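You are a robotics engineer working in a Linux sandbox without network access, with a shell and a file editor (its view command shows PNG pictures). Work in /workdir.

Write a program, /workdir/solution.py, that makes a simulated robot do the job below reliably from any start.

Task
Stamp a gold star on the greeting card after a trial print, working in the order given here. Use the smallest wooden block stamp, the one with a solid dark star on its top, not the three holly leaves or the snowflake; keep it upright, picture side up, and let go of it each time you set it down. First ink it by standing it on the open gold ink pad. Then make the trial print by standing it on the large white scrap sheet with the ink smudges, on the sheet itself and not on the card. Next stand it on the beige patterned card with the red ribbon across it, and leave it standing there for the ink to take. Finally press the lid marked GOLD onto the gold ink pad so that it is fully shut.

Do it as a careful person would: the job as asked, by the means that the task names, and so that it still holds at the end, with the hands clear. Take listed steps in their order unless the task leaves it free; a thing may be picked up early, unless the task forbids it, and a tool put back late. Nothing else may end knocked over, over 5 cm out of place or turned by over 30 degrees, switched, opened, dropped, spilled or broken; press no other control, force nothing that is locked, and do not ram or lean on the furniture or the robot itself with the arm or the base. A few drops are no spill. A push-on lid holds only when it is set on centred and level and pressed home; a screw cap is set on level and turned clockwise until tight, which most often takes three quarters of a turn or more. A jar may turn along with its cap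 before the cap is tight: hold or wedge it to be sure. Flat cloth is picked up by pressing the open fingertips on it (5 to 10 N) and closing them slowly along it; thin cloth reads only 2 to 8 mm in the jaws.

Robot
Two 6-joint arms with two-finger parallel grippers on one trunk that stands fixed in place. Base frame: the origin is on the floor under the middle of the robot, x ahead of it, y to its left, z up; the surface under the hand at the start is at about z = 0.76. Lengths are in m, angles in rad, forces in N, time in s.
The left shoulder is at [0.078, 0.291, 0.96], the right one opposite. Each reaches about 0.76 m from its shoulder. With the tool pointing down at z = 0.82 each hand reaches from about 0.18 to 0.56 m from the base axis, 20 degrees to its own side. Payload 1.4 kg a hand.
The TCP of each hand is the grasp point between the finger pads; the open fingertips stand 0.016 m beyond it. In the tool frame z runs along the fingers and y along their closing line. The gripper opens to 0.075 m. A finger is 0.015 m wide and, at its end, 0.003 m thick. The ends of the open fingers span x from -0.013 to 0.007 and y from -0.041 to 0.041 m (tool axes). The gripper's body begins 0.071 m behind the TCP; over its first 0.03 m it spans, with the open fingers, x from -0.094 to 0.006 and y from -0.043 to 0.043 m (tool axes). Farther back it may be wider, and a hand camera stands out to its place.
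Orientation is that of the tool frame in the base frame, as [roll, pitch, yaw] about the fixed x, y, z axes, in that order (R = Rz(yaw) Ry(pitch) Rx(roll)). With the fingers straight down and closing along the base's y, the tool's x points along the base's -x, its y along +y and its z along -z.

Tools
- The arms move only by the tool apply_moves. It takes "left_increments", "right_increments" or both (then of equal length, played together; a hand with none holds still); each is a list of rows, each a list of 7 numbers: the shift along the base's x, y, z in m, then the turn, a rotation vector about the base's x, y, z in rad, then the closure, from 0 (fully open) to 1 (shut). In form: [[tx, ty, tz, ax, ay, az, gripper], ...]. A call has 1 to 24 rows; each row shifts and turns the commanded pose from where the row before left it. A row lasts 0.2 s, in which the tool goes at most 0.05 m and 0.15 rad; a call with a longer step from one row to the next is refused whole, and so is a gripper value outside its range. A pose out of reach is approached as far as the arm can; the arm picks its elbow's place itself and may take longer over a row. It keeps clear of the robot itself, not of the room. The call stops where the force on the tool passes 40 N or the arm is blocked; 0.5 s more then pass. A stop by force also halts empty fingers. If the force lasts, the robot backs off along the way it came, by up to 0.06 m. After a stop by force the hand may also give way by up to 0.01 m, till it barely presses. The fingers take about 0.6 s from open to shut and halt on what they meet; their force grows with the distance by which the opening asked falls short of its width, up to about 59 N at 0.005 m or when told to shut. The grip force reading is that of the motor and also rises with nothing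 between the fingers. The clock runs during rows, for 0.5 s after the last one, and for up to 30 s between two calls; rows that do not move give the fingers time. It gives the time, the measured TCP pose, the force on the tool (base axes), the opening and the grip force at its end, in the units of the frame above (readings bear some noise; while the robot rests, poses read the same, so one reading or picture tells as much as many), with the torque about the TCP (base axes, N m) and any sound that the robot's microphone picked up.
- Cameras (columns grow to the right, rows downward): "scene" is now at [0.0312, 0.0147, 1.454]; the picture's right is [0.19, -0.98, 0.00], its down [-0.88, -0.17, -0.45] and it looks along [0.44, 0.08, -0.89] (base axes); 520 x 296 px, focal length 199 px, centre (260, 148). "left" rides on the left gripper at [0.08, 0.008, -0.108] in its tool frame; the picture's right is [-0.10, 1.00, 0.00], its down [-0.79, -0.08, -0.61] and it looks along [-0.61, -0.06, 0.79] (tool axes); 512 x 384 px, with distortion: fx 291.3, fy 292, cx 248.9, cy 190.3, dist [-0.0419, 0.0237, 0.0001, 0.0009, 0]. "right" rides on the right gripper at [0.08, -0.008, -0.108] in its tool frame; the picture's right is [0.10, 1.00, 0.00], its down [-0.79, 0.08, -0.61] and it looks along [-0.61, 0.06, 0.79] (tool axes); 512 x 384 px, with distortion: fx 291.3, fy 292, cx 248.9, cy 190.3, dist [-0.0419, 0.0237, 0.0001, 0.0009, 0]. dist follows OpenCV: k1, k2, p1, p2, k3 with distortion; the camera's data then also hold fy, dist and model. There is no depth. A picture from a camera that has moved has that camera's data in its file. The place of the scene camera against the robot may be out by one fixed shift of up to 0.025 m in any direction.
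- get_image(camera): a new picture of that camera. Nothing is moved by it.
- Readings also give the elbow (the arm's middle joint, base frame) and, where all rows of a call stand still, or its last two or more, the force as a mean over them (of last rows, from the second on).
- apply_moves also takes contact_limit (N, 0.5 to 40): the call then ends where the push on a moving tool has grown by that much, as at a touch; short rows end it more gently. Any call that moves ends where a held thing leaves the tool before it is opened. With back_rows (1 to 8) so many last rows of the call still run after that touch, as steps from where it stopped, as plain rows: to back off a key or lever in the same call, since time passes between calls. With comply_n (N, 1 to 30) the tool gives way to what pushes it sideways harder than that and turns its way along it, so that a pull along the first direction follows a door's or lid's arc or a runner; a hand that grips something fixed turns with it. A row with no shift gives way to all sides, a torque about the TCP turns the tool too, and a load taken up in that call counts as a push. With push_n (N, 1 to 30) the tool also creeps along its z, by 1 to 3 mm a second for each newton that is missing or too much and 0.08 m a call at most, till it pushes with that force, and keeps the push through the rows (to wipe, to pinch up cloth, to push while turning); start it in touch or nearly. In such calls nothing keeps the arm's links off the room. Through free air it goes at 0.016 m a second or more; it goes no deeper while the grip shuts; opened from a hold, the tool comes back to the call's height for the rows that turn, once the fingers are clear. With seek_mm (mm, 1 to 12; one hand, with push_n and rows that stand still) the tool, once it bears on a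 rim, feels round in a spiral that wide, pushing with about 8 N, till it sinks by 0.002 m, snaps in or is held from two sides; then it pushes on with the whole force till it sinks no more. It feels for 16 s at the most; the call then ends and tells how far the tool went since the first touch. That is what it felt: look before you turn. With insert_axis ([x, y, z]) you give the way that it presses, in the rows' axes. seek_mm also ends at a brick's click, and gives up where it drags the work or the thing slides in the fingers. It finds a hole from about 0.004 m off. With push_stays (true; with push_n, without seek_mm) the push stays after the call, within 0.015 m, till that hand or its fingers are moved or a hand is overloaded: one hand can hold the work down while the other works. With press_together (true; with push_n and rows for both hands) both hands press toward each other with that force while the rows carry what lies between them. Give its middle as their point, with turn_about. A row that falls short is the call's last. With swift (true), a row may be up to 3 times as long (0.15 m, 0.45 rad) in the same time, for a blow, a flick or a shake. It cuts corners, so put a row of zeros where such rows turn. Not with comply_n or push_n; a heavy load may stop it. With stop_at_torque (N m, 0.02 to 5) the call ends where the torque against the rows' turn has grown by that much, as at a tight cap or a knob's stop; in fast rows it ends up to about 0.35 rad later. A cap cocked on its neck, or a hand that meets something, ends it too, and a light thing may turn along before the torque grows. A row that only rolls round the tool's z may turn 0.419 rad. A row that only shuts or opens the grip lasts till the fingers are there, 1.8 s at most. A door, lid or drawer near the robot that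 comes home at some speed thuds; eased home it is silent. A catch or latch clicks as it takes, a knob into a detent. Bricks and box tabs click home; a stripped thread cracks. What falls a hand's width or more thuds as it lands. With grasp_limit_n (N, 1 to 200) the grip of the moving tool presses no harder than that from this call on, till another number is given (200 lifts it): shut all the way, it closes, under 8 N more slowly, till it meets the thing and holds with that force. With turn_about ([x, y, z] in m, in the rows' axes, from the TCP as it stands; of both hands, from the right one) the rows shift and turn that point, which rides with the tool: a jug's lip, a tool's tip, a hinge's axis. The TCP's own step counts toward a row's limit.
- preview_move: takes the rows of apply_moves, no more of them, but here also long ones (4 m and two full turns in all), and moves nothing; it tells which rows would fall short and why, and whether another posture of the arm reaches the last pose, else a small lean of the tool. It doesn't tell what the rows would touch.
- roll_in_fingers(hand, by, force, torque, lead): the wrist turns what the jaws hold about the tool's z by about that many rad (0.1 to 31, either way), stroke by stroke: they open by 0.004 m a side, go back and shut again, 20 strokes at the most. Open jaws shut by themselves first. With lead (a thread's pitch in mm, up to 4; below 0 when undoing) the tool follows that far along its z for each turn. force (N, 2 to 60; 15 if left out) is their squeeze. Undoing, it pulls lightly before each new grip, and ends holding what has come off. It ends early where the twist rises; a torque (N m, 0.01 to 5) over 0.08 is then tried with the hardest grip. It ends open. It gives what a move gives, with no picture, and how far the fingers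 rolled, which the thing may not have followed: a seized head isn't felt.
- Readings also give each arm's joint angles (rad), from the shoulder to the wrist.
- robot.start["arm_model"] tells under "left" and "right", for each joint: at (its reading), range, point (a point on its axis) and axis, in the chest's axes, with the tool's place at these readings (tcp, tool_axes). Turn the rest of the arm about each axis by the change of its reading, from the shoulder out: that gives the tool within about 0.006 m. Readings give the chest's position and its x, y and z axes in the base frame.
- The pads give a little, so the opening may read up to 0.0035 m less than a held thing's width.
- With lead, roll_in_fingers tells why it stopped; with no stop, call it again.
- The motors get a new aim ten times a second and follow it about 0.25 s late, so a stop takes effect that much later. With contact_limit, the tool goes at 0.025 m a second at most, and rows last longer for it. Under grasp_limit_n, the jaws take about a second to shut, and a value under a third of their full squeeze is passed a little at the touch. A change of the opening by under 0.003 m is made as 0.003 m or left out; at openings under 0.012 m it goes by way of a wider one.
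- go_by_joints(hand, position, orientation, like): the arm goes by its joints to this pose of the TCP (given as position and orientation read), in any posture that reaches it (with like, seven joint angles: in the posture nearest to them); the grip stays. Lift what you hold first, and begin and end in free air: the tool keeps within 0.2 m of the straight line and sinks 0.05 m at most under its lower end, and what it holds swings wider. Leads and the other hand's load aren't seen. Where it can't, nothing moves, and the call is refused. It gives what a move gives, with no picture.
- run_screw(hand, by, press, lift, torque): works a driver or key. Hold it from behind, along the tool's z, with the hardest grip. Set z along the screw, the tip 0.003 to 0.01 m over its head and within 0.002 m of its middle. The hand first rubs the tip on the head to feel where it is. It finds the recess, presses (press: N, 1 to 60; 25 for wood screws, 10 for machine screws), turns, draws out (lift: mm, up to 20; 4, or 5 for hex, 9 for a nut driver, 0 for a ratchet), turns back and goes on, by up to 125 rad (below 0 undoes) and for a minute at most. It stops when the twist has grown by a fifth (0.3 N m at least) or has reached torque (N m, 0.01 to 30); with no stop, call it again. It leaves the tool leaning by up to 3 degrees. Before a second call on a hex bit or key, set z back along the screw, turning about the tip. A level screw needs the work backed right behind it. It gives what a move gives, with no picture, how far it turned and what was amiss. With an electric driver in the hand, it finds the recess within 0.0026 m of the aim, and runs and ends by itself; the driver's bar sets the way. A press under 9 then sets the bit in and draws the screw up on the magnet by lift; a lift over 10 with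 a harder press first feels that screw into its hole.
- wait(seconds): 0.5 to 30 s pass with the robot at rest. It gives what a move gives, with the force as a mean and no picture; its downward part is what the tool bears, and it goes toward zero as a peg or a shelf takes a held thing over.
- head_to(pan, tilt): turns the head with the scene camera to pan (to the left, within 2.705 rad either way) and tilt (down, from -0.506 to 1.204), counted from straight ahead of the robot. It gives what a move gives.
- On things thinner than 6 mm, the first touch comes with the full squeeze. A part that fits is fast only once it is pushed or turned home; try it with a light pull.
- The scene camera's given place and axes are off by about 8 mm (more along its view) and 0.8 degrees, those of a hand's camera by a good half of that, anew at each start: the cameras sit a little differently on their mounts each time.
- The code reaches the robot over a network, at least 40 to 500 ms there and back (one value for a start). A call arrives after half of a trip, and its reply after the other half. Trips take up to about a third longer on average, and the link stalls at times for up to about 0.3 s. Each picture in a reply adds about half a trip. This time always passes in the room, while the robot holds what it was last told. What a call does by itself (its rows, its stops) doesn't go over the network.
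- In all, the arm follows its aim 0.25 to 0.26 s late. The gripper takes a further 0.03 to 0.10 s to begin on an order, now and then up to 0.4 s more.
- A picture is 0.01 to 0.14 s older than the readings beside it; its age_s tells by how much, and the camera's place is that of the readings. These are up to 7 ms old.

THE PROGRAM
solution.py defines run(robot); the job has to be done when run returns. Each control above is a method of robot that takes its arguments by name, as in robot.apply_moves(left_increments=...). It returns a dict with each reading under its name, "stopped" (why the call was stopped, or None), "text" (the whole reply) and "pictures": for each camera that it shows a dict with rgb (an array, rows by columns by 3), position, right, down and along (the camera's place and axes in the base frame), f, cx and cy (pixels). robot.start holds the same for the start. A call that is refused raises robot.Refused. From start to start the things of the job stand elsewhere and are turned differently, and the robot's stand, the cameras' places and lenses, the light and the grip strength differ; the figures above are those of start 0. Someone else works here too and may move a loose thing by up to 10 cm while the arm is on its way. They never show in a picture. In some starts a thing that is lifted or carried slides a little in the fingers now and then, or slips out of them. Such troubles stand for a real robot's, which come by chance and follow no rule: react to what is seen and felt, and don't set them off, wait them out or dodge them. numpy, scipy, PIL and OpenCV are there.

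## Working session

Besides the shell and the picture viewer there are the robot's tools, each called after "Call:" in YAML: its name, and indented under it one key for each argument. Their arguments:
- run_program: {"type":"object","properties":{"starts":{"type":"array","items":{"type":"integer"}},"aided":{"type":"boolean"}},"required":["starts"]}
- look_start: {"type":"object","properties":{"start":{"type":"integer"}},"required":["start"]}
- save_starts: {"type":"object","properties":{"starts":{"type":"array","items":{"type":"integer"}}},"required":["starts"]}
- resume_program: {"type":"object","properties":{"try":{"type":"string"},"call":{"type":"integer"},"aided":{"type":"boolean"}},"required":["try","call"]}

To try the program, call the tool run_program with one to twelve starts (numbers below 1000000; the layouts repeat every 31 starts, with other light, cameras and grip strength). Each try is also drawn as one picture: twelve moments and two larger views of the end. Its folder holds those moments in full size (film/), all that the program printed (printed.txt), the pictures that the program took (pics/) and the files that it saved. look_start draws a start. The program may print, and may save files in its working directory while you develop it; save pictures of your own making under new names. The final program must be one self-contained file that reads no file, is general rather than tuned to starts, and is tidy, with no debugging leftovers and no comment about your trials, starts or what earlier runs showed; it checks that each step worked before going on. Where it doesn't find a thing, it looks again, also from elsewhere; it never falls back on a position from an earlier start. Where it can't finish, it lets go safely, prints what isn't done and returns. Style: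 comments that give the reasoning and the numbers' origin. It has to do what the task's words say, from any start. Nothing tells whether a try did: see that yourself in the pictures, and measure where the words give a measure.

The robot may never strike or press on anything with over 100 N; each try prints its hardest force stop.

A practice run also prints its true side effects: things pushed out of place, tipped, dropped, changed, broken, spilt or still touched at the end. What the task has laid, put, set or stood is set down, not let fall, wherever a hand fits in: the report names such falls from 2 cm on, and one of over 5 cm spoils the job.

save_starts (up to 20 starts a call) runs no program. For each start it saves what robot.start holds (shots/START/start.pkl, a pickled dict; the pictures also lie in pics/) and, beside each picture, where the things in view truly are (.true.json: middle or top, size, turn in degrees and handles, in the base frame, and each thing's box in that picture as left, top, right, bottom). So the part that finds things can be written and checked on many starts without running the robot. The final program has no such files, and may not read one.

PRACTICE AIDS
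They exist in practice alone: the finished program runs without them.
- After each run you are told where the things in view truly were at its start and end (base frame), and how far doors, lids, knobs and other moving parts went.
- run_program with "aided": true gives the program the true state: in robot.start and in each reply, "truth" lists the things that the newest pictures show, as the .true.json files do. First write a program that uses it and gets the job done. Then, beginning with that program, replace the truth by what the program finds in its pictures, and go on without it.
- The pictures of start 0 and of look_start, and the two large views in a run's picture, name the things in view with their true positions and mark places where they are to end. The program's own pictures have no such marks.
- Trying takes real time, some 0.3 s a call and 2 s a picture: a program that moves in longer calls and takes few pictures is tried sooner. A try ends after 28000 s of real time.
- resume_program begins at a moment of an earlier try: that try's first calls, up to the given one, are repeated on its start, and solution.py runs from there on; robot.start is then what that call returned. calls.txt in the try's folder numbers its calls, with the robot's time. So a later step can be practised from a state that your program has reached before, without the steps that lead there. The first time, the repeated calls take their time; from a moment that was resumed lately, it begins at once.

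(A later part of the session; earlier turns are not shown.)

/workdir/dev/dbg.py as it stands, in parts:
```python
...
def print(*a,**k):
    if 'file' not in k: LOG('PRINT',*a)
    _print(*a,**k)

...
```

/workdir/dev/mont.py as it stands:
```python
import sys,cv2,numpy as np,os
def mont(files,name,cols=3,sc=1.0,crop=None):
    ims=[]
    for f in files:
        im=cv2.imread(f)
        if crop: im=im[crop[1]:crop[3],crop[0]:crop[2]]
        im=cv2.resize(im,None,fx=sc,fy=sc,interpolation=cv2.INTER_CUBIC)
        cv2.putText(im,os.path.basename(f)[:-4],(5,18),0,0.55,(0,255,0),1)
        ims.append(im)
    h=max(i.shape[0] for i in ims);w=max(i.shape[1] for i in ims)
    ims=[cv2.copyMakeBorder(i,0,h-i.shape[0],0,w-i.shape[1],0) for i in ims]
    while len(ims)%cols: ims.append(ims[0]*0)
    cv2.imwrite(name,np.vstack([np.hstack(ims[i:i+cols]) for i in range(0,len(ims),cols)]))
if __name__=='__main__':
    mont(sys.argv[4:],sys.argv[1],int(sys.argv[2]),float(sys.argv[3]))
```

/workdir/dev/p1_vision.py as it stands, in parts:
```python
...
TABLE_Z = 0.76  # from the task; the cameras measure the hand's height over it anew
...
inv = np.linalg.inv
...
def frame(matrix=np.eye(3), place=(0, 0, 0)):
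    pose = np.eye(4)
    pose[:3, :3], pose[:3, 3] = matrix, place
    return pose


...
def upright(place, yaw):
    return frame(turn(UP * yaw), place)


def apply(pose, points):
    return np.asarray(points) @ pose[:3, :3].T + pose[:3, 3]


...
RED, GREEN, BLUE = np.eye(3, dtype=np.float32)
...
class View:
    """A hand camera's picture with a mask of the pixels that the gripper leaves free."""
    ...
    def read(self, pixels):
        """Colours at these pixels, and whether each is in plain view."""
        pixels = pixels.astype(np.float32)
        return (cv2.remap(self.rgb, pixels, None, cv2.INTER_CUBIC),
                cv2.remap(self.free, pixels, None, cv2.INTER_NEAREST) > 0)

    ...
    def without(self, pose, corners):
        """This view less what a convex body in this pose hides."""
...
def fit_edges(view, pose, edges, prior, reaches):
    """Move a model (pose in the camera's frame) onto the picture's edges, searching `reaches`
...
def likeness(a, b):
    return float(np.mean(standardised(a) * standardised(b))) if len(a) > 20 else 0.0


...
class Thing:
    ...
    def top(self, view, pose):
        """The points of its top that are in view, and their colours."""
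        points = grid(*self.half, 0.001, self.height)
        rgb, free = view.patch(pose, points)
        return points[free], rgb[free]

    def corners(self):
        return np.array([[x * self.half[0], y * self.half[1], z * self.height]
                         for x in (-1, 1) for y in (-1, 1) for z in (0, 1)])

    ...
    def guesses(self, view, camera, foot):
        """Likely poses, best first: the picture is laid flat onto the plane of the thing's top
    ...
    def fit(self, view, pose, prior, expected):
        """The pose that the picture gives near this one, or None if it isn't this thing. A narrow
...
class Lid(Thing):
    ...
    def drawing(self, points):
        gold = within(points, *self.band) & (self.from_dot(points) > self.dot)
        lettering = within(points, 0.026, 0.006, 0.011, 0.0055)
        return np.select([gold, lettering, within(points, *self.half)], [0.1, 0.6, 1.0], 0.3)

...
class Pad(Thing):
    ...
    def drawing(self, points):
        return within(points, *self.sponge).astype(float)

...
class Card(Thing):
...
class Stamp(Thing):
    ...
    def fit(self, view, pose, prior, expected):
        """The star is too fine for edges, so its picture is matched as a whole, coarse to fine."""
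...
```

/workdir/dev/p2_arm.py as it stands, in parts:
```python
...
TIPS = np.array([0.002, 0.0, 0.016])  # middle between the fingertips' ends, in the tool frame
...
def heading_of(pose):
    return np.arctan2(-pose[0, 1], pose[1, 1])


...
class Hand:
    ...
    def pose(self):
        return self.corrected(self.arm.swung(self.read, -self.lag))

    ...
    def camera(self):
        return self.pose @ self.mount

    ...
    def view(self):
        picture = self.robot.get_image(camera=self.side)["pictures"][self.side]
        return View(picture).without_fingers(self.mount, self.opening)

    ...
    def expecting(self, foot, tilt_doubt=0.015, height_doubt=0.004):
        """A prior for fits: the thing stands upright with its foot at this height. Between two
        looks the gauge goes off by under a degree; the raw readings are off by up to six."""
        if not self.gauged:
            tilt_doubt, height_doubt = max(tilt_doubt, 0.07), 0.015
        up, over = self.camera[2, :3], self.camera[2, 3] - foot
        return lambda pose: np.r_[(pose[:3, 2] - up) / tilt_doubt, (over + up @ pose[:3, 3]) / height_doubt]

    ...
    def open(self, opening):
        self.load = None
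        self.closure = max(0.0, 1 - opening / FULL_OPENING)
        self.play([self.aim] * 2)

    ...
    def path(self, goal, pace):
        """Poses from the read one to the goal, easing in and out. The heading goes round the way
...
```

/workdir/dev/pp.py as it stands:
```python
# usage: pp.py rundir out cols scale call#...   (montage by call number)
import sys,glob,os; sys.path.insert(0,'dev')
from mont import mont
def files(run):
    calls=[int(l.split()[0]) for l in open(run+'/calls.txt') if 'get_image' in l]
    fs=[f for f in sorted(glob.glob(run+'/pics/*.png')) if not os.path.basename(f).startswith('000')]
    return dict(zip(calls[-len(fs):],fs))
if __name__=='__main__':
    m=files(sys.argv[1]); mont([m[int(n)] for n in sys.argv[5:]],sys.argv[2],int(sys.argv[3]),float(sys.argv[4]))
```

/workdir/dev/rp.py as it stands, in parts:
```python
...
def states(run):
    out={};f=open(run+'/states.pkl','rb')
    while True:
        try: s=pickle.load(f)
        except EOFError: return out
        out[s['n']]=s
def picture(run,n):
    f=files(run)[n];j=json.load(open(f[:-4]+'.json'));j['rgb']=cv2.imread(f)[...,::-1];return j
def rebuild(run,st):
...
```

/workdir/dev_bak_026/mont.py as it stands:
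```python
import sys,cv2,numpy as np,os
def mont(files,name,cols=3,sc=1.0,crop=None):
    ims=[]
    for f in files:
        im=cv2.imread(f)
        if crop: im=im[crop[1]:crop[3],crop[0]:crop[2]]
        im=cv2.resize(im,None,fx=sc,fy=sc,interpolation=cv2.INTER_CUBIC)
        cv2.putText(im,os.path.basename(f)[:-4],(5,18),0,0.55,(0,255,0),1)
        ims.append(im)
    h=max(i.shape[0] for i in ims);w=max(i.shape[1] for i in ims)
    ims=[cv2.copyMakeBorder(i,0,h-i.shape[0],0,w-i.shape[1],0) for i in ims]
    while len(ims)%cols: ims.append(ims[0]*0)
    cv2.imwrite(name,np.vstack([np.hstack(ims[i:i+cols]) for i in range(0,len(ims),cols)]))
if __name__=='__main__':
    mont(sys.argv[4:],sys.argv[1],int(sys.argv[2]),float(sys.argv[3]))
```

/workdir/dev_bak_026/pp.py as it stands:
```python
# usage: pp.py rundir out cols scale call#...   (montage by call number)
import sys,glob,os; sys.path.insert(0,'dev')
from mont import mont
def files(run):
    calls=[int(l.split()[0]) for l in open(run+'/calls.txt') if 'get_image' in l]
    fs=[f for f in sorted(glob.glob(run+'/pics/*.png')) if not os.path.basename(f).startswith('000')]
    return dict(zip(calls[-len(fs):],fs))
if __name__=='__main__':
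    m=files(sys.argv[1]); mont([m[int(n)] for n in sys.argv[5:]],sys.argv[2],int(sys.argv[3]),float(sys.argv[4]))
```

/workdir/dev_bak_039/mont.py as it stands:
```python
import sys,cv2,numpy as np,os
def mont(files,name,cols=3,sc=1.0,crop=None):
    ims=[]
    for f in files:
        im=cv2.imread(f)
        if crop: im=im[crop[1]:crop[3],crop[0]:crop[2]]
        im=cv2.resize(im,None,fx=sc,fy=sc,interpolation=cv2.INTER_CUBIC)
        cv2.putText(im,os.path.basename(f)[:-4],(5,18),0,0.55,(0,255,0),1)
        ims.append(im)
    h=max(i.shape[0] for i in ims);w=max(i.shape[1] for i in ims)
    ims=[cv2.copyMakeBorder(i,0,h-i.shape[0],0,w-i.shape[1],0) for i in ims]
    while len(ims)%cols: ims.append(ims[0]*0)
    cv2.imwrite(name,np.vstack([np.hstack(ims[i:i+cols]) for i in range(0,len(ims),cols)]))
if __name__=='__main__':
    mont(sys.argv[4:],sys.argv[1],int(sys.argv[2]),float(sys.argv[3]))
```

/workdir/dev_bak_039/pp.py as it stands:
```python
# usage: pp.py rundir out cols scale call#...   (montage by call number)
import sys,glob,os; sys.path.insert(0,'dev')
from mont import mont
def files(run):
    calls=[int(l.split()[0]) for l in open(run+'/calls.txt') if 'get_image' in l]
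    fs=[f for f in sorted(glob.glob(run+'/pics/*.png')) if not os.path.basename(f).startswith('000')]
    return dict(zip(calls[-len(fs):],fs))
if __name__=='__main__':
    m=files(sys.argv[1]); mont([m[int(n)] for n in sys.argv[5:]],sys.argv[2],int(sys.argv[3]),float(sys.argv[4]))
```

```bash
cd /workdir && cat dev/rp.py && cat dev/x_survey.py && cat dev/dbg.py && cat dev/t_card.py && ls runs/044_start203 runs/044_start203/pics | head -60
```

```text
# offline replay of single looks: states(run), rebuild(run,st) -> job,wanted
import sys,json,pickle,types; sys.path.insert(0,'dev')
from pp import files
exec(''.join(open('dev/'+f).read() for f in ('p1_vision.py','p2_arm.py','p3_job.py')))
np.set_printoptions(precision=2,suppress=True,linewidth=170)
def P(p): return None if p is None else '[%.1f %.1f %.1f y%.1f t%.1f]'%(*(p[:3,3]*1000-[0,0,760]),np.degrees(yaw_of(p)),np.degrees(tilt_of(p)))
def states(run):
    out={};f=open(run+'/states.pkl','rb')
    while True:
        try: s=pickle.load(f)
        except EOFError: return out
        out[s['n']]=s
def picture(run,n):
    f=files(run)[n];j=json.load(open(f[:-4]+'.json'));j['rgb']=cv2.imread(f)[...,::-1];return j
def rebuild(run,st):
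    r=types.SimpleNamespace(start=pickle.load(open(run+'/start.pkl','rb')))
    r.get_image=lambda camera:{'pictures':{camera:picture(run,st['n'])}}
    j=Job(r);h=j.hand=getattr(j,st['side'])
    for k in ('read','sag','drop','mount','gauged','opening','hold'): setattr(h,k,st[k])
    h.lag=st.get('lag',0.0)
    h.load=getattr(j,st['load']) if st['load'] else None
    for k,v in st['poses'].items(): getattr(j,k).pose=v
    j.on_table=[getattr(j,k) for k in st['on_table']]
    return j,[getattr(j,k) for k in st['wanted']]
def draw(view,thing,pose,sc=2,im=None,col=(0,255,0)):
    if im is None:
        im=cv2.resize(np.clip(view.rgb*(0.6+0.4*view.free[...,None])*1.3,0,255).astype(np.uint8)[...,::-1],None,fx=sc,fy=sc,interpolation=cv2.INTER_CUBIC)
    for p in view.pixels(apply(pose,thing.edges(inv(pose)[:3,3])[:,:3])): cv2.circle(im,tuple(int(v) for v in (p+0.5)*sc),1,col,-1)
    return im

def run(robot):
    pickle.dump({k:v for k,v in robot.start.items()},open('start.pkl','wb'))
    j=Job(Spy(robot));j.prepare()
    V=list(j.vantages(j.right,j.stamp))
    extra=[(j.right,j.right.over(np.array([x,y,TABLE_Z]),h)) for x,y,h in ((0.35,-0.37,0.15),(0.55,-0.29,0.18),(0.42,0.16,0.11),(0.33,0.05,0.18))]
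    for hand,pose in sorted(V+extra,key=lambda v:v[0].side=='left'):
        if pose is None: continue
        try: j.travel(hand,pose)
        except OutOfReach: continue
        j.look()


# ======== dev only
np.set_printoptions(precision=1,suppress=True,linewidth=200)
class Spy:
    def __init__(s,robot):
        s.r=robot;s.start=robot.start;s.Refused=robot.Refused;s.n=0;s.truth={};s.log=[];s.upd(robot.start)
    def upd(s,r):
        for t in r.get('truth',[]) or []: s.truth[t['name']]=t
    def __getattr__(s,k):
        f=getattr(s.r,k)
        def g(**kw):
            r=f(**kw);s.n+=1;s.upd(r)
            if k!='get_image':
                extra=[l for l in r['text'].split('\n') if not l.startswith(('t:','left_','right_','chest','head','right joints','left joints'))]
                opts={a:b for a,b in kw.items() if 'increments' not in a}
                side='left' if 'left_increments' in kw else 'right'
                if extra or opts or VERB: LOG('   #%d t=%.1f'%(s.n,r['t']),opts,np.array(r[side+'_position'])*1000,r[side+'_ft_force'],r[side+'_width'],extra)
            return r
        return g
VERB=False
_f=open('log.txt','w')
def LOG(*a):
    print(*a,file=_f);_f.flush()
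def P(p): return None if p is None else '[%.1f %.1f %.1f y%.1f t%.1f]'%(*(p[:3,3]*1000-[0,0,760]),np.degrees(yaw_of(p)),np.degrees(tilt_of(p)))
def _wrap(cls,name,fmt):
    f=getattr(cls,name)
    def g(self,*a,**k):
        try: r=f(self,*a,**k)
        except Exception as e:
            if name in('look',): LOG('  ',name,'RAISES',e)
            raise
        m=fmt(self,r,*a,**k)
        if m: LOG(m)
        return r
    setattr(cls,name,g)
def _look(j,r,*w):
    h=j.hand;tp=apply(h.pose,TIPS)*1000-[0,0,760]
    return ' #%d %s tips %s h%.0f sag %s d%.1f %s %s %s'%(j.robot.n,h.side[0],tp,np.degrees(heading_of(h.pose)),np.degrees(h.sag[:2]),h.drop*1000,'OK' if r else 'MISS',
        ' '.join('%s %s q%s'%(type(t).__name__,P(t.pose),np.round(np.array(getattr(t,'quality',()),float),2).tolist()) for t in w),
        'load %s hold %s q%s'%(P(h.load.pose),h.hold[:3,3]*1000,np.round(np.array(h.load.quality,float),2).tolist()) if h.load else '')
_wrap(Job,'look',_look)
_wrap(Job,'plan',lambda j,r,t,p:'PLAN %s -> %s: %s lean %.2f take %.0f set %.0f fwd %.3f'%(t.name,p.name,r[0].hand.side,r[0].lean,np.degrees(r[0].heading),np.degrees(r[1].heading),r[0].forward))
_wrap(Job,'close_in',lambda j,r,t,a,h,tol,**k:'  closed in %.3f off %s'%(h,(apply(raised(a(),h),TIPS)-apply(j.hand.pose,TIPS))*1000))
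_print=print
def print(*a,**k):
    if 'file' not in k: LOG('PRINT',*a)
    _print(*a,**k)

def rel(j):
    T=j.robot.truth
    if 'gold ink pad lid' not in T or 'gold ink pad' not in T: return ''
    l,p=T['gold ink pad lid'],T['gold ink pad']
    d=turn(UP*-heading_of(j.hand.pose))@(np.array(l['centre'])-p['centre'])*1000
    return 'TRUE lid-pad %s dyaw %.0f tilt %s z %s pad %s %s'%(d[:2],wrap(l['yaw']-p['yaw'],180),l['tilt'],l['foot_top_z'],p['centre'][:2],p['yaw'])
_wrap(Job,'look',lambda j,r,*w:'        '+rel(j) if j.lid in w and j.lid not in j.on_table and j.robot.truth else None)
_wrap(Hand,'sink',lambda h,r,z:'  sunk to %.1f of %.1f'%(apply(h.pose,TIPS)[2]*1000-760,z*1000-760))
for _n in ('lay_lid','pinch_lid','slide_lid','press_lid','recover','set_down'): _wrap(Job,_n,lambda j,r,*a,_n=_n:'DONE '+_n)
_wrap(Job,'stamp_is_on',lambda j,r,p:'STAMP ON %s %s rel %s'%(p.name,r,P(raised(inv(p.pose)@j.stamp.pose,0.76))))

import pickle
_sf=open('states.pkl','wb')
_look0=Job.look
def _look1(j,*w):
    h=j.hand;T=dict(stamp=j.stamp,pad=j.pad,lid=j.lid,card=j.card,blank=j.blank);N={id(v):k for k,v in T.items()}
    st=dict(n=j.robot.n+1,side=h.side,read=h.read,sag=h.sag,drop=h.drop,lag=h.lag,mount=h.mount,gauged=h.gauged,opening=h.opening,load=N.get(id(h.load)),hold=None if h.hold is None else h.hold.copy(),
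        poses={k:v.pose for k,v in T.items()},on_table=[N[id(t)] for t in j.on_table],wanted=[N[id(t)] for t in w])
    st['ok']=None
    try:
        st['ok']=_look0(j,*w);return st['ok']
    finally:
        st['after']={k:v.pose for k,v in T.items()};st['truth']=dict(j.robot.truth);st['hold2']=h.hold;pickle.dump(st,_sf);_sf.flush()
Job.look=_look1
_run=run
def run(robot):
    pickle.dump({k:v for k,v in robot.start.items()},open('start.pkl','wb'))
    _run(Spy(robot))
_wrap(Hand,'land',lambda h,r:'  landed foot z %.1f'%((h.pose@h.hold)[2,3]*1000-760))
def _fin(j,r):
    if j.robot.truth:
        j.robot.get_image(camera=j.hand.side);return 'FINAL '+rel(j)
_wrap(Job,'press_lid',_fin)
_sl=Job.slide_lid
def _sl1(j,g):
    LOG('SLOPE %.3f side %.3f'%(j.lid.pose[:3,2]@toward(g.heading),j.lid.pose[:3,2]@toward(g.heading+np.pi/2)));n=j.robot.n
    _sl(j,g)
    if j.robot.n>n: LOG('SLID')
Job.slide_lid=_sl1
_gl=Hand.glide
def _gl1(h,t,pace=0.025):
    _gl(h,t,pace)
    if isinstance(h.load,Lid) and apply(t,TIPS)[2]<0.80:
        d=turn(UP*-heading_of(h.pose))@(apply(h.pose,TIPS)-apply(t,TIPS))*1000
        LOG('    GL z%.1f res %s'%(apply(t,TIPS)[2]*1000-760,d))
Hand.glide=_gl1
# search for the card in plain pictures of a run (no states needed)
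import sys;run_=sys.argv[1];ns=list(map(int,sys.argv[2:]))
exec(open('dev/rp.py').read())
ims=[]
for n in ns:
    p=picture(run_,n);v=View(p)
    cam=frame(Rotation.from_matrix(np.c_[p['right'],p['down'],p['along']]).as_matrix(),p['position'])
    up,over=cam[2,:3],cam[2,3]-TABLE_Z
    prior=lambda pose: np.r_[(pose[:3,2]-up)/0.07,(over+up@pose[:3,3])/0.015]
    c=Card()
    for g in c.guesses(v,cam,TABLE_Z):
        c.quality=();r=c.fit(v,inv(cam)@g,prior,False)
        print(n,P(g),None if r is None else P(cam@r),np.round(c.quality,2))
        if r is not None: ims.append(draw(v,c,r))
if ims: cv2.imwrite('view/why.png',np.hstack(ims[:2]))
runs/044_start203:
calls.txt
film
film.png
log.txt
pics
printed.txt
solution.py
start.pkl
states.pkl

runs/044_start203/pics:
000_left.json
000_left.png
000_right.json
000_right.png
000_scene.json
000_scene.png
002_right.json
002_right.png
004_left.json
004_left.png
010_right.json
010_right.png
013_right.json
013_right.png
015_right.json
015_right.png
018_right.json
018_right.png
020_right.json
020_right.png
023_right.json
023_right.png
025_right.json
025_right.png
028_right.json
028_right.png
031_right.json
031_right.png
033_right.json
033_right.png
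036_right.json
036_right.png
038_right.json
038_right.png
041_right.json
041_right.png
043_right.json
043_right.png
046_right.json
046_right.png
048_right.json
048_right.png
055_left.json
055_left.png
057_left.json
057_left.png
060_left.json
060_left.png
```

```bash
cd /workdir && cat > dev/t_audit.py <<'EOF'
# all guesses+fits on the survey pictures, against the truth
import sys;runs_=sys.argv[2:];outf=sys.argv[1]
exec(open('dev/rp.py').read())
NAME={'lid':'gold ink pad lid','pad':'gold ink pad'}
res=[]
for run in runs_:
    S=states(run)
    T=list(S.values())[-1]['truth']
    for n,st in S.items():
        j,_=rebuild(run,st);h=j.hand;h.gauged=False
        v=h.view()
        for k in ('lid','pad','card','stamp'):
            t=getattr(j,k)
            for g in t.guesses(v,h.camera,TABLE_Z):
                prior=h.expecting(TABLE_Z,0.008,0.002) if k=='stamp' else h.expecting(TABLE_Z)
                for exp in (False,True):
                    t.quality=()
                    if exp and k=='stamp': continue
                    p=t.fit(v,inv(h.camera)@g,prior,exp)
                    if p is None: continue
                    w=h.camera@p
                    near=min(T.values(),key=lambda o:np.hypot(*(np.array(o['centre'][:2])-w[:2,3])) if 'centre' in o else 9)
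                    d=np.hypot(*(np.array(near['centre'][:2])-w[:2,3]))
                    res.append(dict(run=run,n=n,k=k,exp=exp,pose=p,w=w,near=near['name'],d=d,q=t.quality,dist=np.linalg.norm(p[:3,3]),side=h.side))
pickle.dump(res,open(outf,'wb'))
EOF
python3 - <<'EOF'
import pickle,sys
sys.path.insert(0,'dev')
exec(open('dev/rp.py').read())
S=states('runs/044_start203');T=list(S.values())[-1]['truth']
for k,v in T.items(): print(k,v.get('centre'),v.get('size'),v.get('yaw'))
print(len(S))
EOF
(OMP_NUM_THREADS=1 python3 dev/t_audit.py /tmp/a1.pkl runs/044_start203 runs/044_start140 runs/044_start141 runs/044_start142 & OMP_NUM_THREADS=1 python3 dev/t_audit.py /tmp/a2.pkl runs/044_start143 runs/044_start144 runs/044_start145 runs/044_start146; wait) 2>&1 | tail
```

```text
star stamp [0.392, -0.167, 0.772] [0.032, 0.032, 0.024] 113.0
gold ink pad [0.493, -0.109, 0.768] [0.096, 0.068, 0.016] 71.0
scrap card sheet [0.404, 0.146, 0.76] [0.279, 0.216, 0.0] 88.0
acetate card front [0.405, 0.182, 0.761] [0.118, 0.122, 0.001] 43.0
brown ink pad lid [0.35, -0.415, 0.773] [0.096, 0.068, 0.012] 178.0
brown ink pad [0.35, -0.415, 0.768] [0.096, 0.068, 0.016] 178.0
red ink pad lid [0.335, -0.32, 0.773] [0.096, 0.068, 0.012] 92.0
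embossing machine crank [0.525, -0.456, 0.906] None None
red ink pad [0.335, -0.32, 0.768] [0.096, 0.068, 0.016] 92.0
gold ink pad lid [0.37, -0.07, 0.766] [0.096, 0.068, 0.012] 90.0
navy eraser block [0.357, 0.37, 0.77] [0.028, 0.028, 0.012] 76.0
white foam tape roll [0.386, 0.381, 0.782] [0.062, 0.062, 0.012] 77.0
embossing machine roller [0.525, -0.595, 0.824] None None
gold border sticker [0.547, 0.184, 0.761] [0.062, 0.005, 0.0] 108.0
embossing machine [0.525, -0.595, 0.849] [0.23, 0.43, 0.177] 90.0
grey sanding block [0.469, 0.37, 0.78] [0.07, 0.055, 0.009] 78.0
gem sticker sheet [0.565, 0.188, 0.76] [0.072, 0.046, 0.0] 108.0
clear plastic tray [0.429, 0.388, 0.775] [0.105, 0.17, 0.031] 76.0
black foam stamping mat [0.444, 0.385, 0.77] [0.096, 0.128, 0.012] 77.0
seal press lever [0.398, 0.605, 0.83] None None
seal press [0.402, 0.605, 0.777] [0.105, 0.175, 0.034] 90.0
snowflake stamp [0.615, -0.15, 0.772] [0.045, 0.045, 0.024] 102.0
stamping platform lid [0.571, -0.29, 0.78] None None
square stamp block [0.61, -0.065, 0.766] [0.06, 0.06, 0.013] 81.0
greeting cling stamp [0.575, -0.29, 0.775] [0.066, 0.036, 0.006] 90.0
stamping platform [0.57, -0.29, 0.772] [0.16, 0.17, 0.025] 90.0
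holly stamp [0.59, 0.03, 0.772] [0.04, 0.04, 0.024] 90.0
pearl sticker sheet [0.55, 0.258, 0.76] [0.079, 0.072, 0.0] 80.0
green ink pad [0.695, -0.045, 0.768] [0.096, 0.068, 0.016] 96.0
stamp scrubbing pad [0.7, 0.095, 0.767] [0.136, 0.088, 0.015] 90.0
silver gem sticker [0.552, 0.199, 0.761] [0.006, 0.006, 0.002] 130.0
felt ink blender [0.718, -0.25, 0.793] [0.034, 0.034, 0.066] 90.0
eraser [0.72, -0.34, 0.766] [0.062, 0.022, 0.012] 110.0
green ink pad lid [0.71, -0.155, 0.766] [0.096, 0.068, 0.012] 86.0
red pearl sticker [0.529, 0.262, 0.762] [0.005, 0.005, 0.002] 90.0
24
Still running in the background as job /tmp/bash_jobs.1000/fc50c63f246e (pid 10407).
```

```bash
cd /workdir; ps aux | grep t_audit | head; ls -la /tmp/a1.pkl /tmp/a2.pkl
```

```text
agent    10622  0.0  0.0   4320  2640 ?        S    17:59   0:00 grep t_auditls: cannot access '/tmp/a1.pkl': No such file or directory
ls: cannot access '/tmp/a2.pkl': No such file or directory
```

```bash
cd /workdir && cat > dev/t_audit2.py <<'EOF'
import pickle,sys,numpy as np
res=sum((pickle.load(open(f,'rb')) for f in sys.argv[1:]),[])
TRUE=dict(lid='gold ink pad lid',pad='gold ink pad',card='acetate card front',stamp='star stamp')
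for k in TRUE:
    for exp in (False,True):
        R=[r for r in res if r['k']==k and r['exp']==exp and r['dist']<0.45]
        good=[r for r in R if r['near']==TRUE[k] and r['d']<0.035]
        bad=[r for r in R if not(r['near']==TRUE[k] and r['d']<0.035)]
        print('==',k,'exp',exp,'good',len(good),'bad',len(bad))
        if good:
            Q=np.array([r['q'] for r in good if len(r['q'])==len(good[0]['q'])],float)
            print('   good pct 0/5/50/95/100',np.round(np.percentile(Q,[0,5,50,95,100],axis=0).T,2).tolist())
        for r in bad[:40]: print('   BAD',r['run'][-3:],r['n'],r['side'][0],r['near'],'d%.3f'%r['d'],'dist %.2f'%r['dist'],np.round(r['w'][:3,3],3),np.round(np.array(r['q'],float),2))
EOF
python3 dev/t_audit2.py /tmp/a1.pkl /tmp/a2.pkl; cp /tmp/a1.pkl /tmp/a2.pkl dev/
```

```text
== lid exp False good 74 bad 2
   good pct 0/5/50/95/100 [[0.91, 1.0, 1.0, 1.0, 1.0], [0.57, 0.73, 1.0, 1.0, 1.0], [0.2, 0.27, 0.73, 0.76, 0.78], [0.56, 0.59, 0.67, 0.69, 0.7]]
   BAD 144 44 l gold ink pad lid d0.046 dist 0.43 [ 0.324 -0.067  0.758] [1.   1.   0.21 0.59]
   BAD 144 54 l gold ink pad lid d0.037 dist 0.44 [ 0.335 -0.057  0.766] [0.94 0.91 0.68 0.67]
== lid exp True good 76 bad 11
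   good pct 0/5/50/95/100 [[0.91, 0.99, 1.0, 1.0, 1.0], [0.57, 0.74, 1.0, 1.0, 1.0], [0.2, 0.25, 0.73, 0.76, 0.78], [0.48, 0.58, 0.67, 0.69, 0.7]]
   BAD 203 16 r red ink pad lid d0.008 dist 0.33 [ 0.337 -0.312  0.764] [ 0.95  1.    0.22 -0.18]
   BAD 140 33 r brown ink pad lid d0.003 dist 0.29 [ 0.297 -0.465  0.764] [1.   0.79 0.17 0.12]
   BAD 141 18 r red ink pad lid d0.009 dist 0.32 [ 0.337 -0.311  0.764] [ 0.96  1.    0.25 -0.08]
   BAD 142 17 r red ink pad lid d0.006 dist 0.33 [ 0.341 -0.372  0.766] [ 0.92  1.    0.22 -0.14]
   BAD 144 17 r red ink pad lid d0.005 dist 0.33 [ 0.33  -0.319  0.766] [ 0.93  1.    0.23 -0.15]
   BAD 144 44 l gold ink pad lid d0.046 dist 0.43 [ 0.324 -0.067  0.758] [1.   1.   0.21 0.59]
   BAD 144 54 l gold ink pad lid d0.037 dist 0.44 [ 0.335 -0.057  0.766] [0.94 0.91 0.68 0.67]
   BAD 145 18 r brown ink pad lid d0.021 dist 0.38 [ 0.421 -0.416  0.768] [1.   1.   0.13 0.23]
   BAD 145 34 r brown ink pad lid d0.007 dist 0.31 [ 0.404 -0.421  0.768] [1.   0.85 0.19 0.28]
   BAD 146 18 r brown ink pad lid d0.008 dist 0.38 [ 0.406 -0.42   0.765] [1.   1.   0.19 0.26]
   BAD 146 34 r brown ink pad lid d0.004 dist 0.31 [ 0.399 -0.419  0.765] [1.   0.96 0.23 0.25]
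== pad exp False good 64 bad 0
   good pct 0/5/50/95/100 [[0.78, 0.82, 0.94, 1.0, 1.0], [0.56, 0.67, 1.0, 1.0, 1.0], [0.24, 0.32, 0.59, 0.62, 0.63], [0.53, 0.59, 0.64, 0.67, 0.7], [0.73, 0.8, 0.95, 0.96, 0.97], [0.76, 0.81, 1.0, 1.0, 1.0], [0.69, 0.78, 0.88, 0.89, 0.91]]
== pad exp True good 67 bad 2
   good pct 0/5/50/95/100 [[0.75, 0.79, 0.95, 1.0, 1.0], [0.43, 0.6, 1.0, 1.0, 1.0], [0.24, 0.3, 0.59, 0.62, 0.66], [0.53, 0.58, 0.64, 0.67, 0.7], [0.73, 0.79, 0.95, 0.96, 0.97], [0.72, 0.8, 1.0, 1.0, 1.0], [0.69, 0.78, 0.88, 0.89, 0.91]]
   BAD 144 17 r gold ink pad lid d0.066 dist 0.44 [ 0.429 -0.042  0.753] [0.76 0.54 0.44 0.66 0.86 0.85 0.94]
   BAD 145 40 r gold ink pad d0.036 dist 0.41 [ 0.568 -0.038  0.763] [0.74 0.72 0.53 0.64 0.92 1.   0.86]
== card exp False good 63 bad 0
   good pct 0/5/50/95/100 [[0.91, 0.92, 1.0, 1.0, 1.0], [0.59, 0.64, 0.96, 1.0, 1.0], [0.83, 0.86, 0.89, 0.9, 0.95]]
== card exp True good 68 bad 0
   good pct 0/5/50/95/100 [[0.88, 0.92, 1.0, 1.0, 1.0], [0.44, 0.56, 0.95, 1.0, 1.0], [0.83, 0.86, 0.89, 0.91, 0.95]]
== stamp exp False good 63 bad 4
   good pct 0/5/50/95/100 [[0.98, 0.98, 0.99, 0.99, 0.99], [0.52, 0.57, 0.64, 0.67, 0.67]]
   BAD 144 48 l star stamp d0.048 dist 0.37 [ 0.404 -0.15   0.759] [0.95 0.56]
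   BAD 144 50 l star stamp d0.051 dist 0.38 [ 0.403 -0.147  0.762] [0.94 0.58]
   BAD 144 56 l star stamp d0.039 dist 0.37 [ 0.412 -0.155  0.759] [0.97 0.58]
   BAD 144 58 l star stamp d0.036 dist 0.44 [ 0.407 -0.164  0.759] [0.97 0.62]
== stamp exp True good 0 bad 0
```

```bash
cd /workdir && cat runs/043_start203/printed.txt; python3 - <<'EOF'
import sys,json;sys.path.insert(0,'dev')
from pp import files
import numpy as np
F=files('runs/043_start203')
for n,f in list(F.items())[:45]:
    j=json.load(open(f[:-4]+'.json'));print(n,f.split('/')[-1],np.round(j['position'],3),np.round(j['along'],2))
EOF
```

```text
Beginning again: something is in the way at a free place on the scrap sheet.
Beginning again: a free place on the scrap sheet is no longer where it was.
Beginning again: the hand didn't settle at the star stamp.
Beginning again: the hand didn't settle at the star stamp.
Beginning again: the hand didn't settle at the star stamp.
Beginning again: the star stamp is no longer where it was.
Beginning again: the hand didn't settle at the star stamp.
Beginning again: the star stamp is no longer where it was.
Beginning again: the star stamp is no longer where it was.
Beginning again: the star stamp is no longer where it was.
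Giving up, as it went wrong too often. Not done: stamp the card, shut the ink pad, see that the stamp is still on the card.
2 002_right.png [ 0.181 -0.307  1.094] [ 0.61  0.06 -0.79]
4 005_left.png [0.182 0.308 1.094] [ 0.61 -0.05 -0.79]
8 010_right.png [ 0.28  -0.168  1.075] [ 0.48  0.38 -0.79]
9 011_right.png [ 0.28  -0.168  1.075] [ 0.48  0.38 -0.79]
11 014_right.png [ 0.316 -0.209  0.985] [ 0.56  0.33 -0.76]
12 015_right.png [ 0.316 -0.209  0.985] [ 0.56  0.33 -0.76]
14 018_right.png [ 0.406 -0.158  0.97 ] [ 0.68  0.39 -0.62]
16 020_right.png [ 0.316 -0.207  0.99 ] [ 0.55  0.33 -0.77]
20 025_right.png [ 0.301 -0.21   0.924] [ 0.67  0.35 -0.66]
22 027_right.png [ 0.303 -0.21   0.899] [ 0.66  0.36 -0.66]
25 031_right.png [ 0.301 -0.208  0.876] [ 0.66  0.35 -0.66]
28 035_right.png [ 0.406 -0.158  0.914] [ 0.65  0.38 -0.66]
30 037_right.png [ 0.405 -0.154  0.905] [ 0.65  0.38 -0.66]
37 046_right.png [ 0.406 -0.155  0.943] [ 0.64  0.38 -0.66]
38 047_right.png [ 0.406 -0.155  0.943] [ 0.64  0.38 -0.66]
40 049_right.png [ 0.314 -0.3    1.059] [ 0.64  0.12 -0.76]
42 052_right.png [ 0.4   -0.159  0.963] [ 0.69  0.41 -0.6 ]
46 057_right.png [ 0.405 -0.153  0.941] [ 0.65  0.38 -0.65]
48 059_right.png [ 0.407 -0.153  0.915] [ 0.66  0.38 -0.65]
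52 064_right.png [ 0.407 -0.152  0.893] [ 0.66  0.38 -0.65]
56 069_right.png [ 0.261 -0.398  0.91 ] [ 0.74 -0.22 -0.64]
69 086_right.png [ 0.315 -0.301  1.058] [ 0.64  0.12 -0.76]
71 088_right.png [ 0.394 -0.296  1.039] [ 0.78  0.1  -0.61]
73 090_right.png [ 0.277 -0.172  1.07 ] [ 0.5   0.42 -0.76]
75 093_right.png [ 0.369 -0.191  1.049] [ 0.7   0.37 -0.61]
77 095_right.png [ 0.302 -0.009  1.045] [ 0.42  0.68 -0.6 ]
79 097_right.png [ 0.388 -0.079  1.029] [ 0.67  0.57 -0.47]
81 100_right.png [ 0.237 -0.278  1.063] [ 0.63  0.22 -0.75]
83 102_right.png [ 0.379 -0.272  1.066] [ 0.62  0.17 -0.76]
88 108_left.png [0.269 0.218 1.074] [ 0.53 -0.29 -0.79]
90 111_left.png [0.369 0.2   1.06 ] [ 0.67 -0.29 -0.68]
92 113_left.png [0.3   0.038 1.061] [ 0.44 -0.59 -0.68]
94 115_left.png [0.39  0.108 1.044] [ 0.68 -0.48 -0.56]
99 122_right.png [ 0.329 -0.2    1.068] [ 0.07  0.64 -0.77]
101 124_right.png [ 0.428 -0.238  1.052] [ 0.25  0.74 -0.62]
103 126_right.png [ 0.382 -0.036  1.032] [-0.17  0.86 -0.48]
105 128_right.png [ 0.454 -0.13   1.033] [ 0.08  0.87 -0.49]
107 131_right.png [ 0.28  -0.324  1.068] [ 0.32  0.57 -0.76]
109 133_right.png [ 0.415 -0.321  1.069] [ 0.36  0.55 -0.76]
114 139_left.png [0.322 0.255 1.076] [ 0.13 -0.58 -0.81]
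116 141_left.png [0.427 0.256 1.059] [ 0.24 -0.7  -0.67]
121 147_right.png [ 0.402 -0.157  0.97 ] [ 0.68  0.4  -0.62]
125 152_right.png [ 0.537 -0.192  0.944] [-0.32  0.68 -0.66]
127 154_right.png [ 0.533 -0.193  0.917] [-0.3   0.67 -0.67]
130 157_right.png [ 0.532 -0.194  0.889] [-0.32  0.67 -0.67]
```

```bash
cd /workdir && python3 dev/t_card.py runs/043_start203 2 8 9 11 12 14 16 37 38 40 42 && python3 dev/pp.py runs/043_start203 view/m.png 3 1 8 11 14 16 40 42
```

```text
2 [428.7 105.3 0.0 y54.0 t0.0] None [0.14 0.63]
2 [560.7 -392.7 0.0 y171.0 t0.0] None [0.2 1. ]
2 [618.7 -394.7 0.0 y171.0 t0.0] None [0.04 0.79]
2 [422.7 -90.7 0.0 y0.0 t0.0] None [0.1 1. ]
8 [757.9 -256.9 0.0 y171.0 t0.0] None [0.42 0.55]
8 [409.9 209.1 0.0 y54.0 t0.0] None [0.47 1.  ]
8 [509.9 -84.9 0.0 y45.0 t0.0] None [0.35 1.  ]
8 [369.9 349.1 0.0 y9.0 t0.0] None [0.37 0.57]
9 [755.8 -257.0 0.0 y171.0 t0.0] None [0.38 0.55]
9 [409.8 207.0 0.0 y54.0 t0.0] None [0.48 1.  ]
9 [509.8 -85.0 0.0 y45.0 t0.0] None [0.36 1.  ]
9 [557.8 -297.0 0.0 y81.0 t0.0] None [0.95 0.53]
11 [657.3 -137.4 0.0 y9.0 t0.0] None [0.41 1.  ]
11 [403.3 152.6 0.0 y126.0 t0.0] None [0.45 0.81]
11 [509.3 -85.4 0.0 y90.0 t0.0] None [0.52 1.  ]
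11 [563.3 -317.4 0.0 y81.0 t0.0] None [0.8  0.58 0.42]
12 [657.4 -137.4 0.0 y9.0 t0.0] None [0.42 1.  ]
12 [403.4 152.6 0.0 y126.0 t0.0] None [0.47 0.79]
12 [509.4 -85.4 0.0 y90.0 t0.0] None [0.34 1.  ]
14 [806.8 127.0 0.0 y81.0 t0.0] None [0.2  0.76]
14 [760.8 -257.0 0.0 y162.0 t0.0] None [0.2  0.55]
14 [614.8 35.0 0.0 y36.0 t0.0] None [0.07 1.  ]
14 [488.8 -107.0 0.0 y36.0 t0.0] None [0.09 0.68]
16 [653.4 -127.9 0.0 y18.0 t0.0] None [0.38 1.  ]
16 [509.4 -85.9 0.0 y90.0 t0.0] None [0.4 1. ]
16 [565.4 -313.9 0.0 y81.0 t0.0] None [0.62 0.53]
16 [397.4 160.1 0.0 y126.0 t0.0] None [0.44 0.62]
37 [713.1 -233.5 0.0 y144.0 t0.0] None [0.43 0.64]
37 [627.1 6.5 0.0 y27.0 t0.0] None [0.08 1.  ]
38 [713.1 -233.5 0.0 y144.0 t0.0] None [0.43 0.64]
38 [627.1 6.5 0.0 y27.0 t0.0] None [0.09 1.  ]
40 [359.6 -90.2 0.0 y0.0 t0.0] None [0.17 0.58]
40 [625.6 -200.2 0.0 y0.0 t0.0] None [0.25 1.  ]
40 [769.6 -260.2 0.0 y9.0 t0.0] None [0.55 0.69]
40 [627.6 73.8 0.0 y90.0 t0.0] None [0.38 0.95]
42 [735.4 -249.9 0.0 y171.0 t0.0] None [0.44 0.54]
42 [787.4 16.1 0.0 y72.0 t0.0] None [0.19 1.  ]
```

View /workdir/view/m.png

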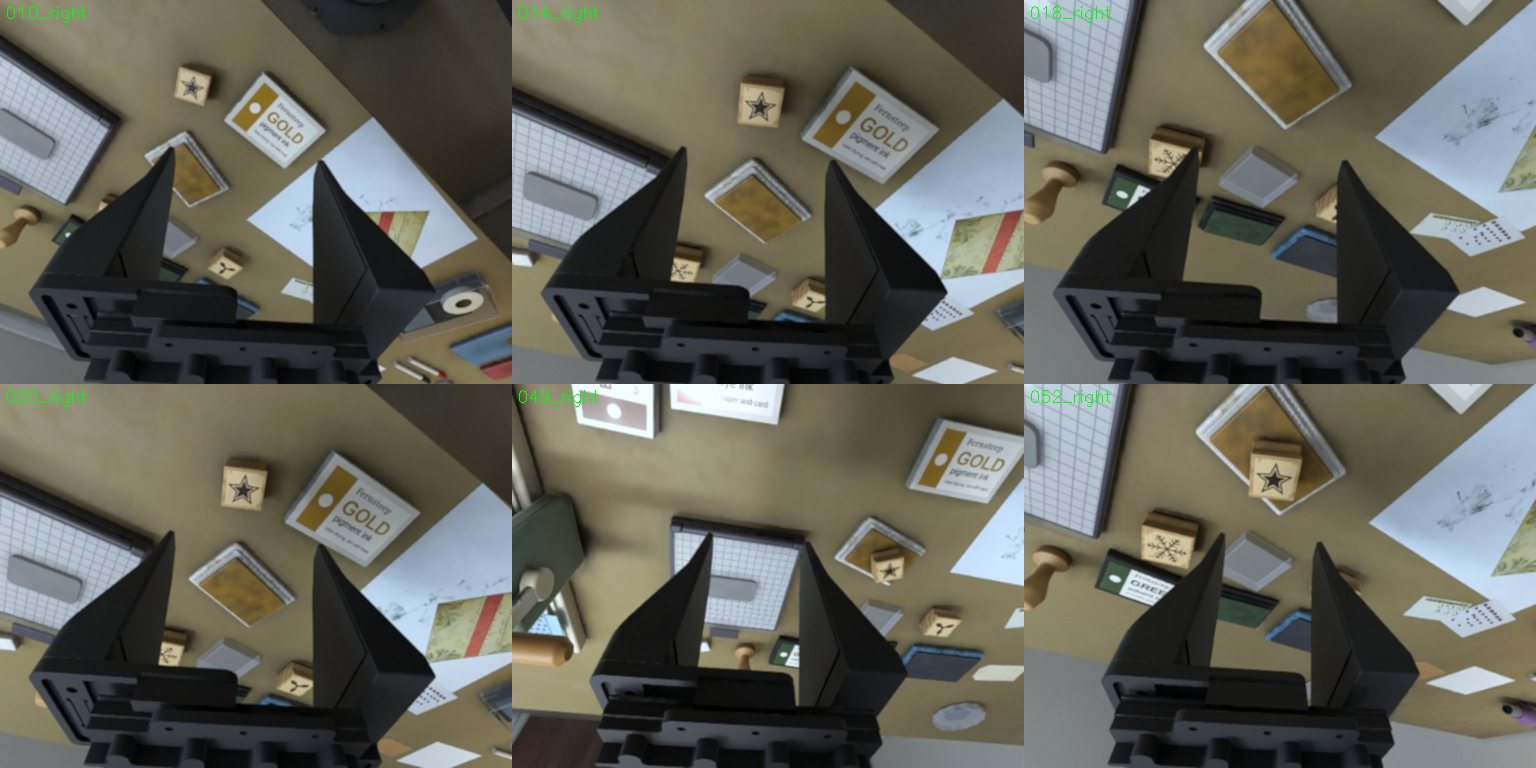

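```bash
cd /workdir && cat > dev/t_ribbon.py <<'EOF'
import sys,glob
exec(open('dev/rp.py').read())
out=[]
for run in sorted(glob.glob('runs/03[89]_*')+glob.glob('runs/04[012]_*')):
    try: S=states(run)
    except Exception: continue
    for n,st in S.items():
        a,b=st['poses']['card'],st['after']['card']
        if b is None or (a is not None and np.array_equal(a,b)): continue
        j,_=rebuild(run,st);h=j.hand;v=h.view()
        # the gauge after the look is unknown here: refit
        if h.load: v=v.without(inv(h.mount)@h.hold,h.load.corners())
        if st['after']['stamp'] is not None and h.load is not j.stamp: v=v.without(inv(h.camera)@st['after']['stamp'],j.stamp.corners())
        p,met,seen=fit_edges(v,inv(h.camera)@b,j.card.edges,h.expecting(TABLE_Z),(14,9,6,4,2.5,2))
        if met<0.7: continue
        pts,rgb=j.card.top(v,p)
        red=(rgb@(RED-GREEN))/(rgb@(RED+GREEN)).clip(1)
        rib=np.abs(pts[:,1])<0.007;rest=np.abs(pts[:,1])>0.012
        if rib.sum()<5: out.append((run[-12:],n,met,seen,rib.sum(),np.nan,np.nan,0));continue
        out.append((run[-12:],n,met,seen,rib.sum(),np.median(red[rib]),np.median(red[rest]),likeness(rgb@j.card.colour,j.card.drawing(pts))))
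pickle.dump(out,open('/tmp/rib.pkl','wb'))
A=np.array([o[2:] for o in out],float)
print(len(A));print(np.nanpercentile(A,[0,1,5,50,95,100],axis=0))
for o in sorted(out,key=lambda o:np.nan_to_num(o[5]-o[6]))[:12]: print(o[0],o[1],np.round(o[2:],2))
# the platform
p=picture('runs/043_start203',11);v=View(p)
cam=frame(Rotation.from_matrix(np.c_[p['right'],p['down'],p['along']]).as_matrix(),p['position'])
c=Card();up,over=cam[2,:3],cam[2,3]-TABLE_Z
prior=lambda pose: np.r_[(pose[:3,2]-up)/0.07,(over+up@pose[:3,3])/0.015]
for n in (8,9,11,12,16):
    p=picture('runs/043_start203',n);v=View(p);cam=frame(Rotation.from_matrix(np.c_[p['right'],p['down'],p['along']]).as_matrix(),p['position'])
    q,met,seen=fit_edges(v,inv(cam)@upright([.56,-.305,.76],np.radians(81)),c.edges,prior,(14,9,6,4,2.5,2))
    pts,rgb=c.top(v,q);red=(rgb@(RED-GREEN))/(rgb@(RED+GREEN)).clip(1)
    print('platform',n,met,seen,np.median(red[np.abs(pts[:,1])<0.007]),np.median(red[np.abs(pts[:,1])>0.012]),likeness(rgb@c.colour,c.drawing(pts)))
EOF
time OMP_NUM_THREADS=1 python3 dev/t_ribbon.py
```

```text
581
[[   0.89    0.53  406.      0.11   -0.02    0.64]
 [   0.91    0.56  449.8     0.17   -0.01    0.71]
 [   0.93    0.59  554.      0.26   -0.      0.8 ]
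 [   0.98    0.78 1247.      0.33    0.03    0.86]
 [   1.      1.   1547.      0.39    0.05    0.91]
 [   1.      1.   1547.      0.41    0.1     0.93]]
042_start110 145 [  0.93   0.64 822.     0.11   0.01   0.64]
/040_start24 145 [  1.     0.75 746.     0.15   0.03   0.67]
/040_start22 133 [  1.     0.67 735.     0.14   0.02   0.73]
/040_start24 143 [  0.98   0.75 751.     0.15   0.03   0.7 ]
041_start101 148 [  0.97   0.59 796.     0.15   0.02   0.7 ]
041_start101 146 [  1.     0.64 848.     0.15   0.02   0.7 ]
s/038_start7 122 [  1.     0.61 946.     0.17   0.03   0.77]
041_start128 179 [  0.97   1.   937.     0.18   0.03   0.71]
s/038_start7 126 [  0.99   0.61 927.     0.18   0.03   0.79]
s/038_start7 128 [  1.     0.63 926.     0.19   0.03   0.79]
041_start101 130 [  1.     0.66 854.     0.18   0.02   0.81]
s/038_start7 124 [  1.     0.66 882.     0.19   0.03   0.8 ]
platform 8 0.5576923076923077 0.4406779661016949 -0.030362412 -0.035154473 0.4238457834373951
platform 9 0.9818181818181818 0.4661016949152542 -0.029187657 -0.033988856 0.47826175173314445
platform 11 0.6527777777777778 0.6101694915254238 -0.034590498 -0.03380721 -0.03878920771798658
platform 12 0.6388888888888888 0.6101694915254238 -0.03456558 -0.033881605 -0.03386133795953014
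platform 16 0.6714285714285714 0.5932203389830508 -0.03477929 -0.03373331 -0.03887389424203533
real	0m51.579s
user	0m49.709s
sys	0m1.140s
```

```bash
cd /workdir && python3 - <<'EOF'
exec(open('dev/rp.py').read())
S=states('runs/044_start143');T=list(S.values())[-1]['truth']
for k in T:
    if 'emboss' in k: print(k,{a:b for a,b in T[k].items() if a not in('box',)})
prev=None
for n,st in S.items():
    c=st['truth'].get('embossing machine crank',{})
    print(n,st['side'],np.round(apply(st['read'],TIPS),3),'h%.0f'%np.degrees(heading_of(st['read'])),c.get('centre'),st['truth'].get('embossing machine',{}).get('centre'))
L=pickle.load(open('dev/layouts.pkl','rb'))
print(type(L))
C=np.array([ (l if isinstance(l,dict) else {t['name']:t for t in l})['embossing machine crank']['centre'] for l in (L.values() if isinstance(L,dict) else L) if 'embossing machine crank' in (l if isinstance(l,dict) else {t['name']:t for t in l})])
print(C.min(0),C.max(0))
EOF
grep -v '^ #' runs/044_start143/log.txt | head -20
```

```text
embossing machine crank {'name': 'embossing machine crank', 'centre': [0.476, -0.406, 0.906], 'handles': [[0.477, -0.387, 0.93]], 'moves': 'turns', 'axis': [-0.01, -1.0, 0.0], 'pivot': [0.476, -0.425, 0.86], 'now': -0.1, 'shut_open': [0.0, 360.0]}
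embossing machine roller {'name': 'embossing machine roller', 'centre': [0.476, -0.545, 0.824], 'moves': 'turns', 'axis': [0.01, 1.0, 0.0], 'pivot': [0.476, -0.545, 0.824], 'now': -0.0, 'shut_open': [0.0, 360.0]}
embossing machine {'name': 'embossing machine', 'centre': [0.476, -0.545, 0.849], 'size': [0.23, 0.43, 0.177], 'yaw': 90.0, 'tilt': 0, 'foot_top_z': [0.76, 0.937]}
8 right [ 0.34 -0.12  0.95] h33 [0.475, -0.406, 0.906] None
10 right [ 0.46 -0.14  0.95] h22 [0.475, -0.406, 0.906] None
12 right [0.36 0.08 0.95] h52 [0.475, -0.406, 0.906] None
14 right [ 0.46 -0.01  0.95] h36 [0.475, -0.406, 0.906] None
16 right [ 0.32 -0.25  0.95] h11 [0.475, -0.406, 0.906] None
18 right [ 0.46 -0.25  0.95] h7 [0.475, -0.406, 0.906] None
20 right [ 0.34 -0.12  0.95] h78 [0.475, -0.406, 0.906] None
22 right [ 0.46 -0.14  0.95] h68 [0.475, -0.406, 0.906] None
24 right [0.36 0.08 0.95] h98 [0.475, -0.406, 0.906] None
26 right [ 0.45 -0.02  0.95] h81 [0.475, -0.406, 0.906] None
28 right [ 0.32 -0.25  0.95] h57 [0.475, -0.406, 0.906] None
30 right [ 0.46 -0.25  0.95] h53 [0.475, -0.406, 0.906] None
32 right [ 0.35 -0.37  0.91] h-14 [0.475, -0.406, 0.906] [0.475, -0.545, 0.849]
34 right [ 0.55 -0.29  0.94] h1 [0.476, -0.406, 0.906] [0.475, -0.545, 0.849]
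36 right [0.38 0.11 0.87] h52 [0.476, -0.406, 0.906] [0.475, -0.545, 0.849]
38 right [0.33 0.05 0.94] h52 [0.476, -0.406, 0.906] [0.475, -0.545, 0.849]
43 left [0.34 0.18 0.95] h-23 [0.476, -0.406, 0.906] [0.476, -0.545, 0.849]
45 left [0.46 0.16 0.95] h-19 [0.476, -0.406, 0.906] [0.476, -0.545, 0.849]
47 left [ 0.36 -0.04  0.95] h-49 [0.476, -0.406, 0.906] [0.476, -0.545, 0.849]
49 left [0.48 0.04 0.95] h-31 [0.476, -0.406, 0.906] [0.476, -0.545, 0.849]
51 left [0.34 0.18 0.95] h-69 [0.476, -0.406, 0.906] [0.476, -0.545, 0.849]
53 left [0.46 0.16 0.95] h-65 [0.476, -0.406, 0.906] [0.476, -0.545, 0.849]
55 left [ 0.36 -0.04  0.95] h-95 [0.476, -0.406, 0.906] [0.476, -0.545, 0.849]
57 left [0.46 0.05 0.95] h-77 [0.476, -0.406, 0.906] [0.476, -0.545, 0.849]
<class 'dict'>
[ 0.47 -0.51  0.91] [ 0.57 -0.41  0.91]
```

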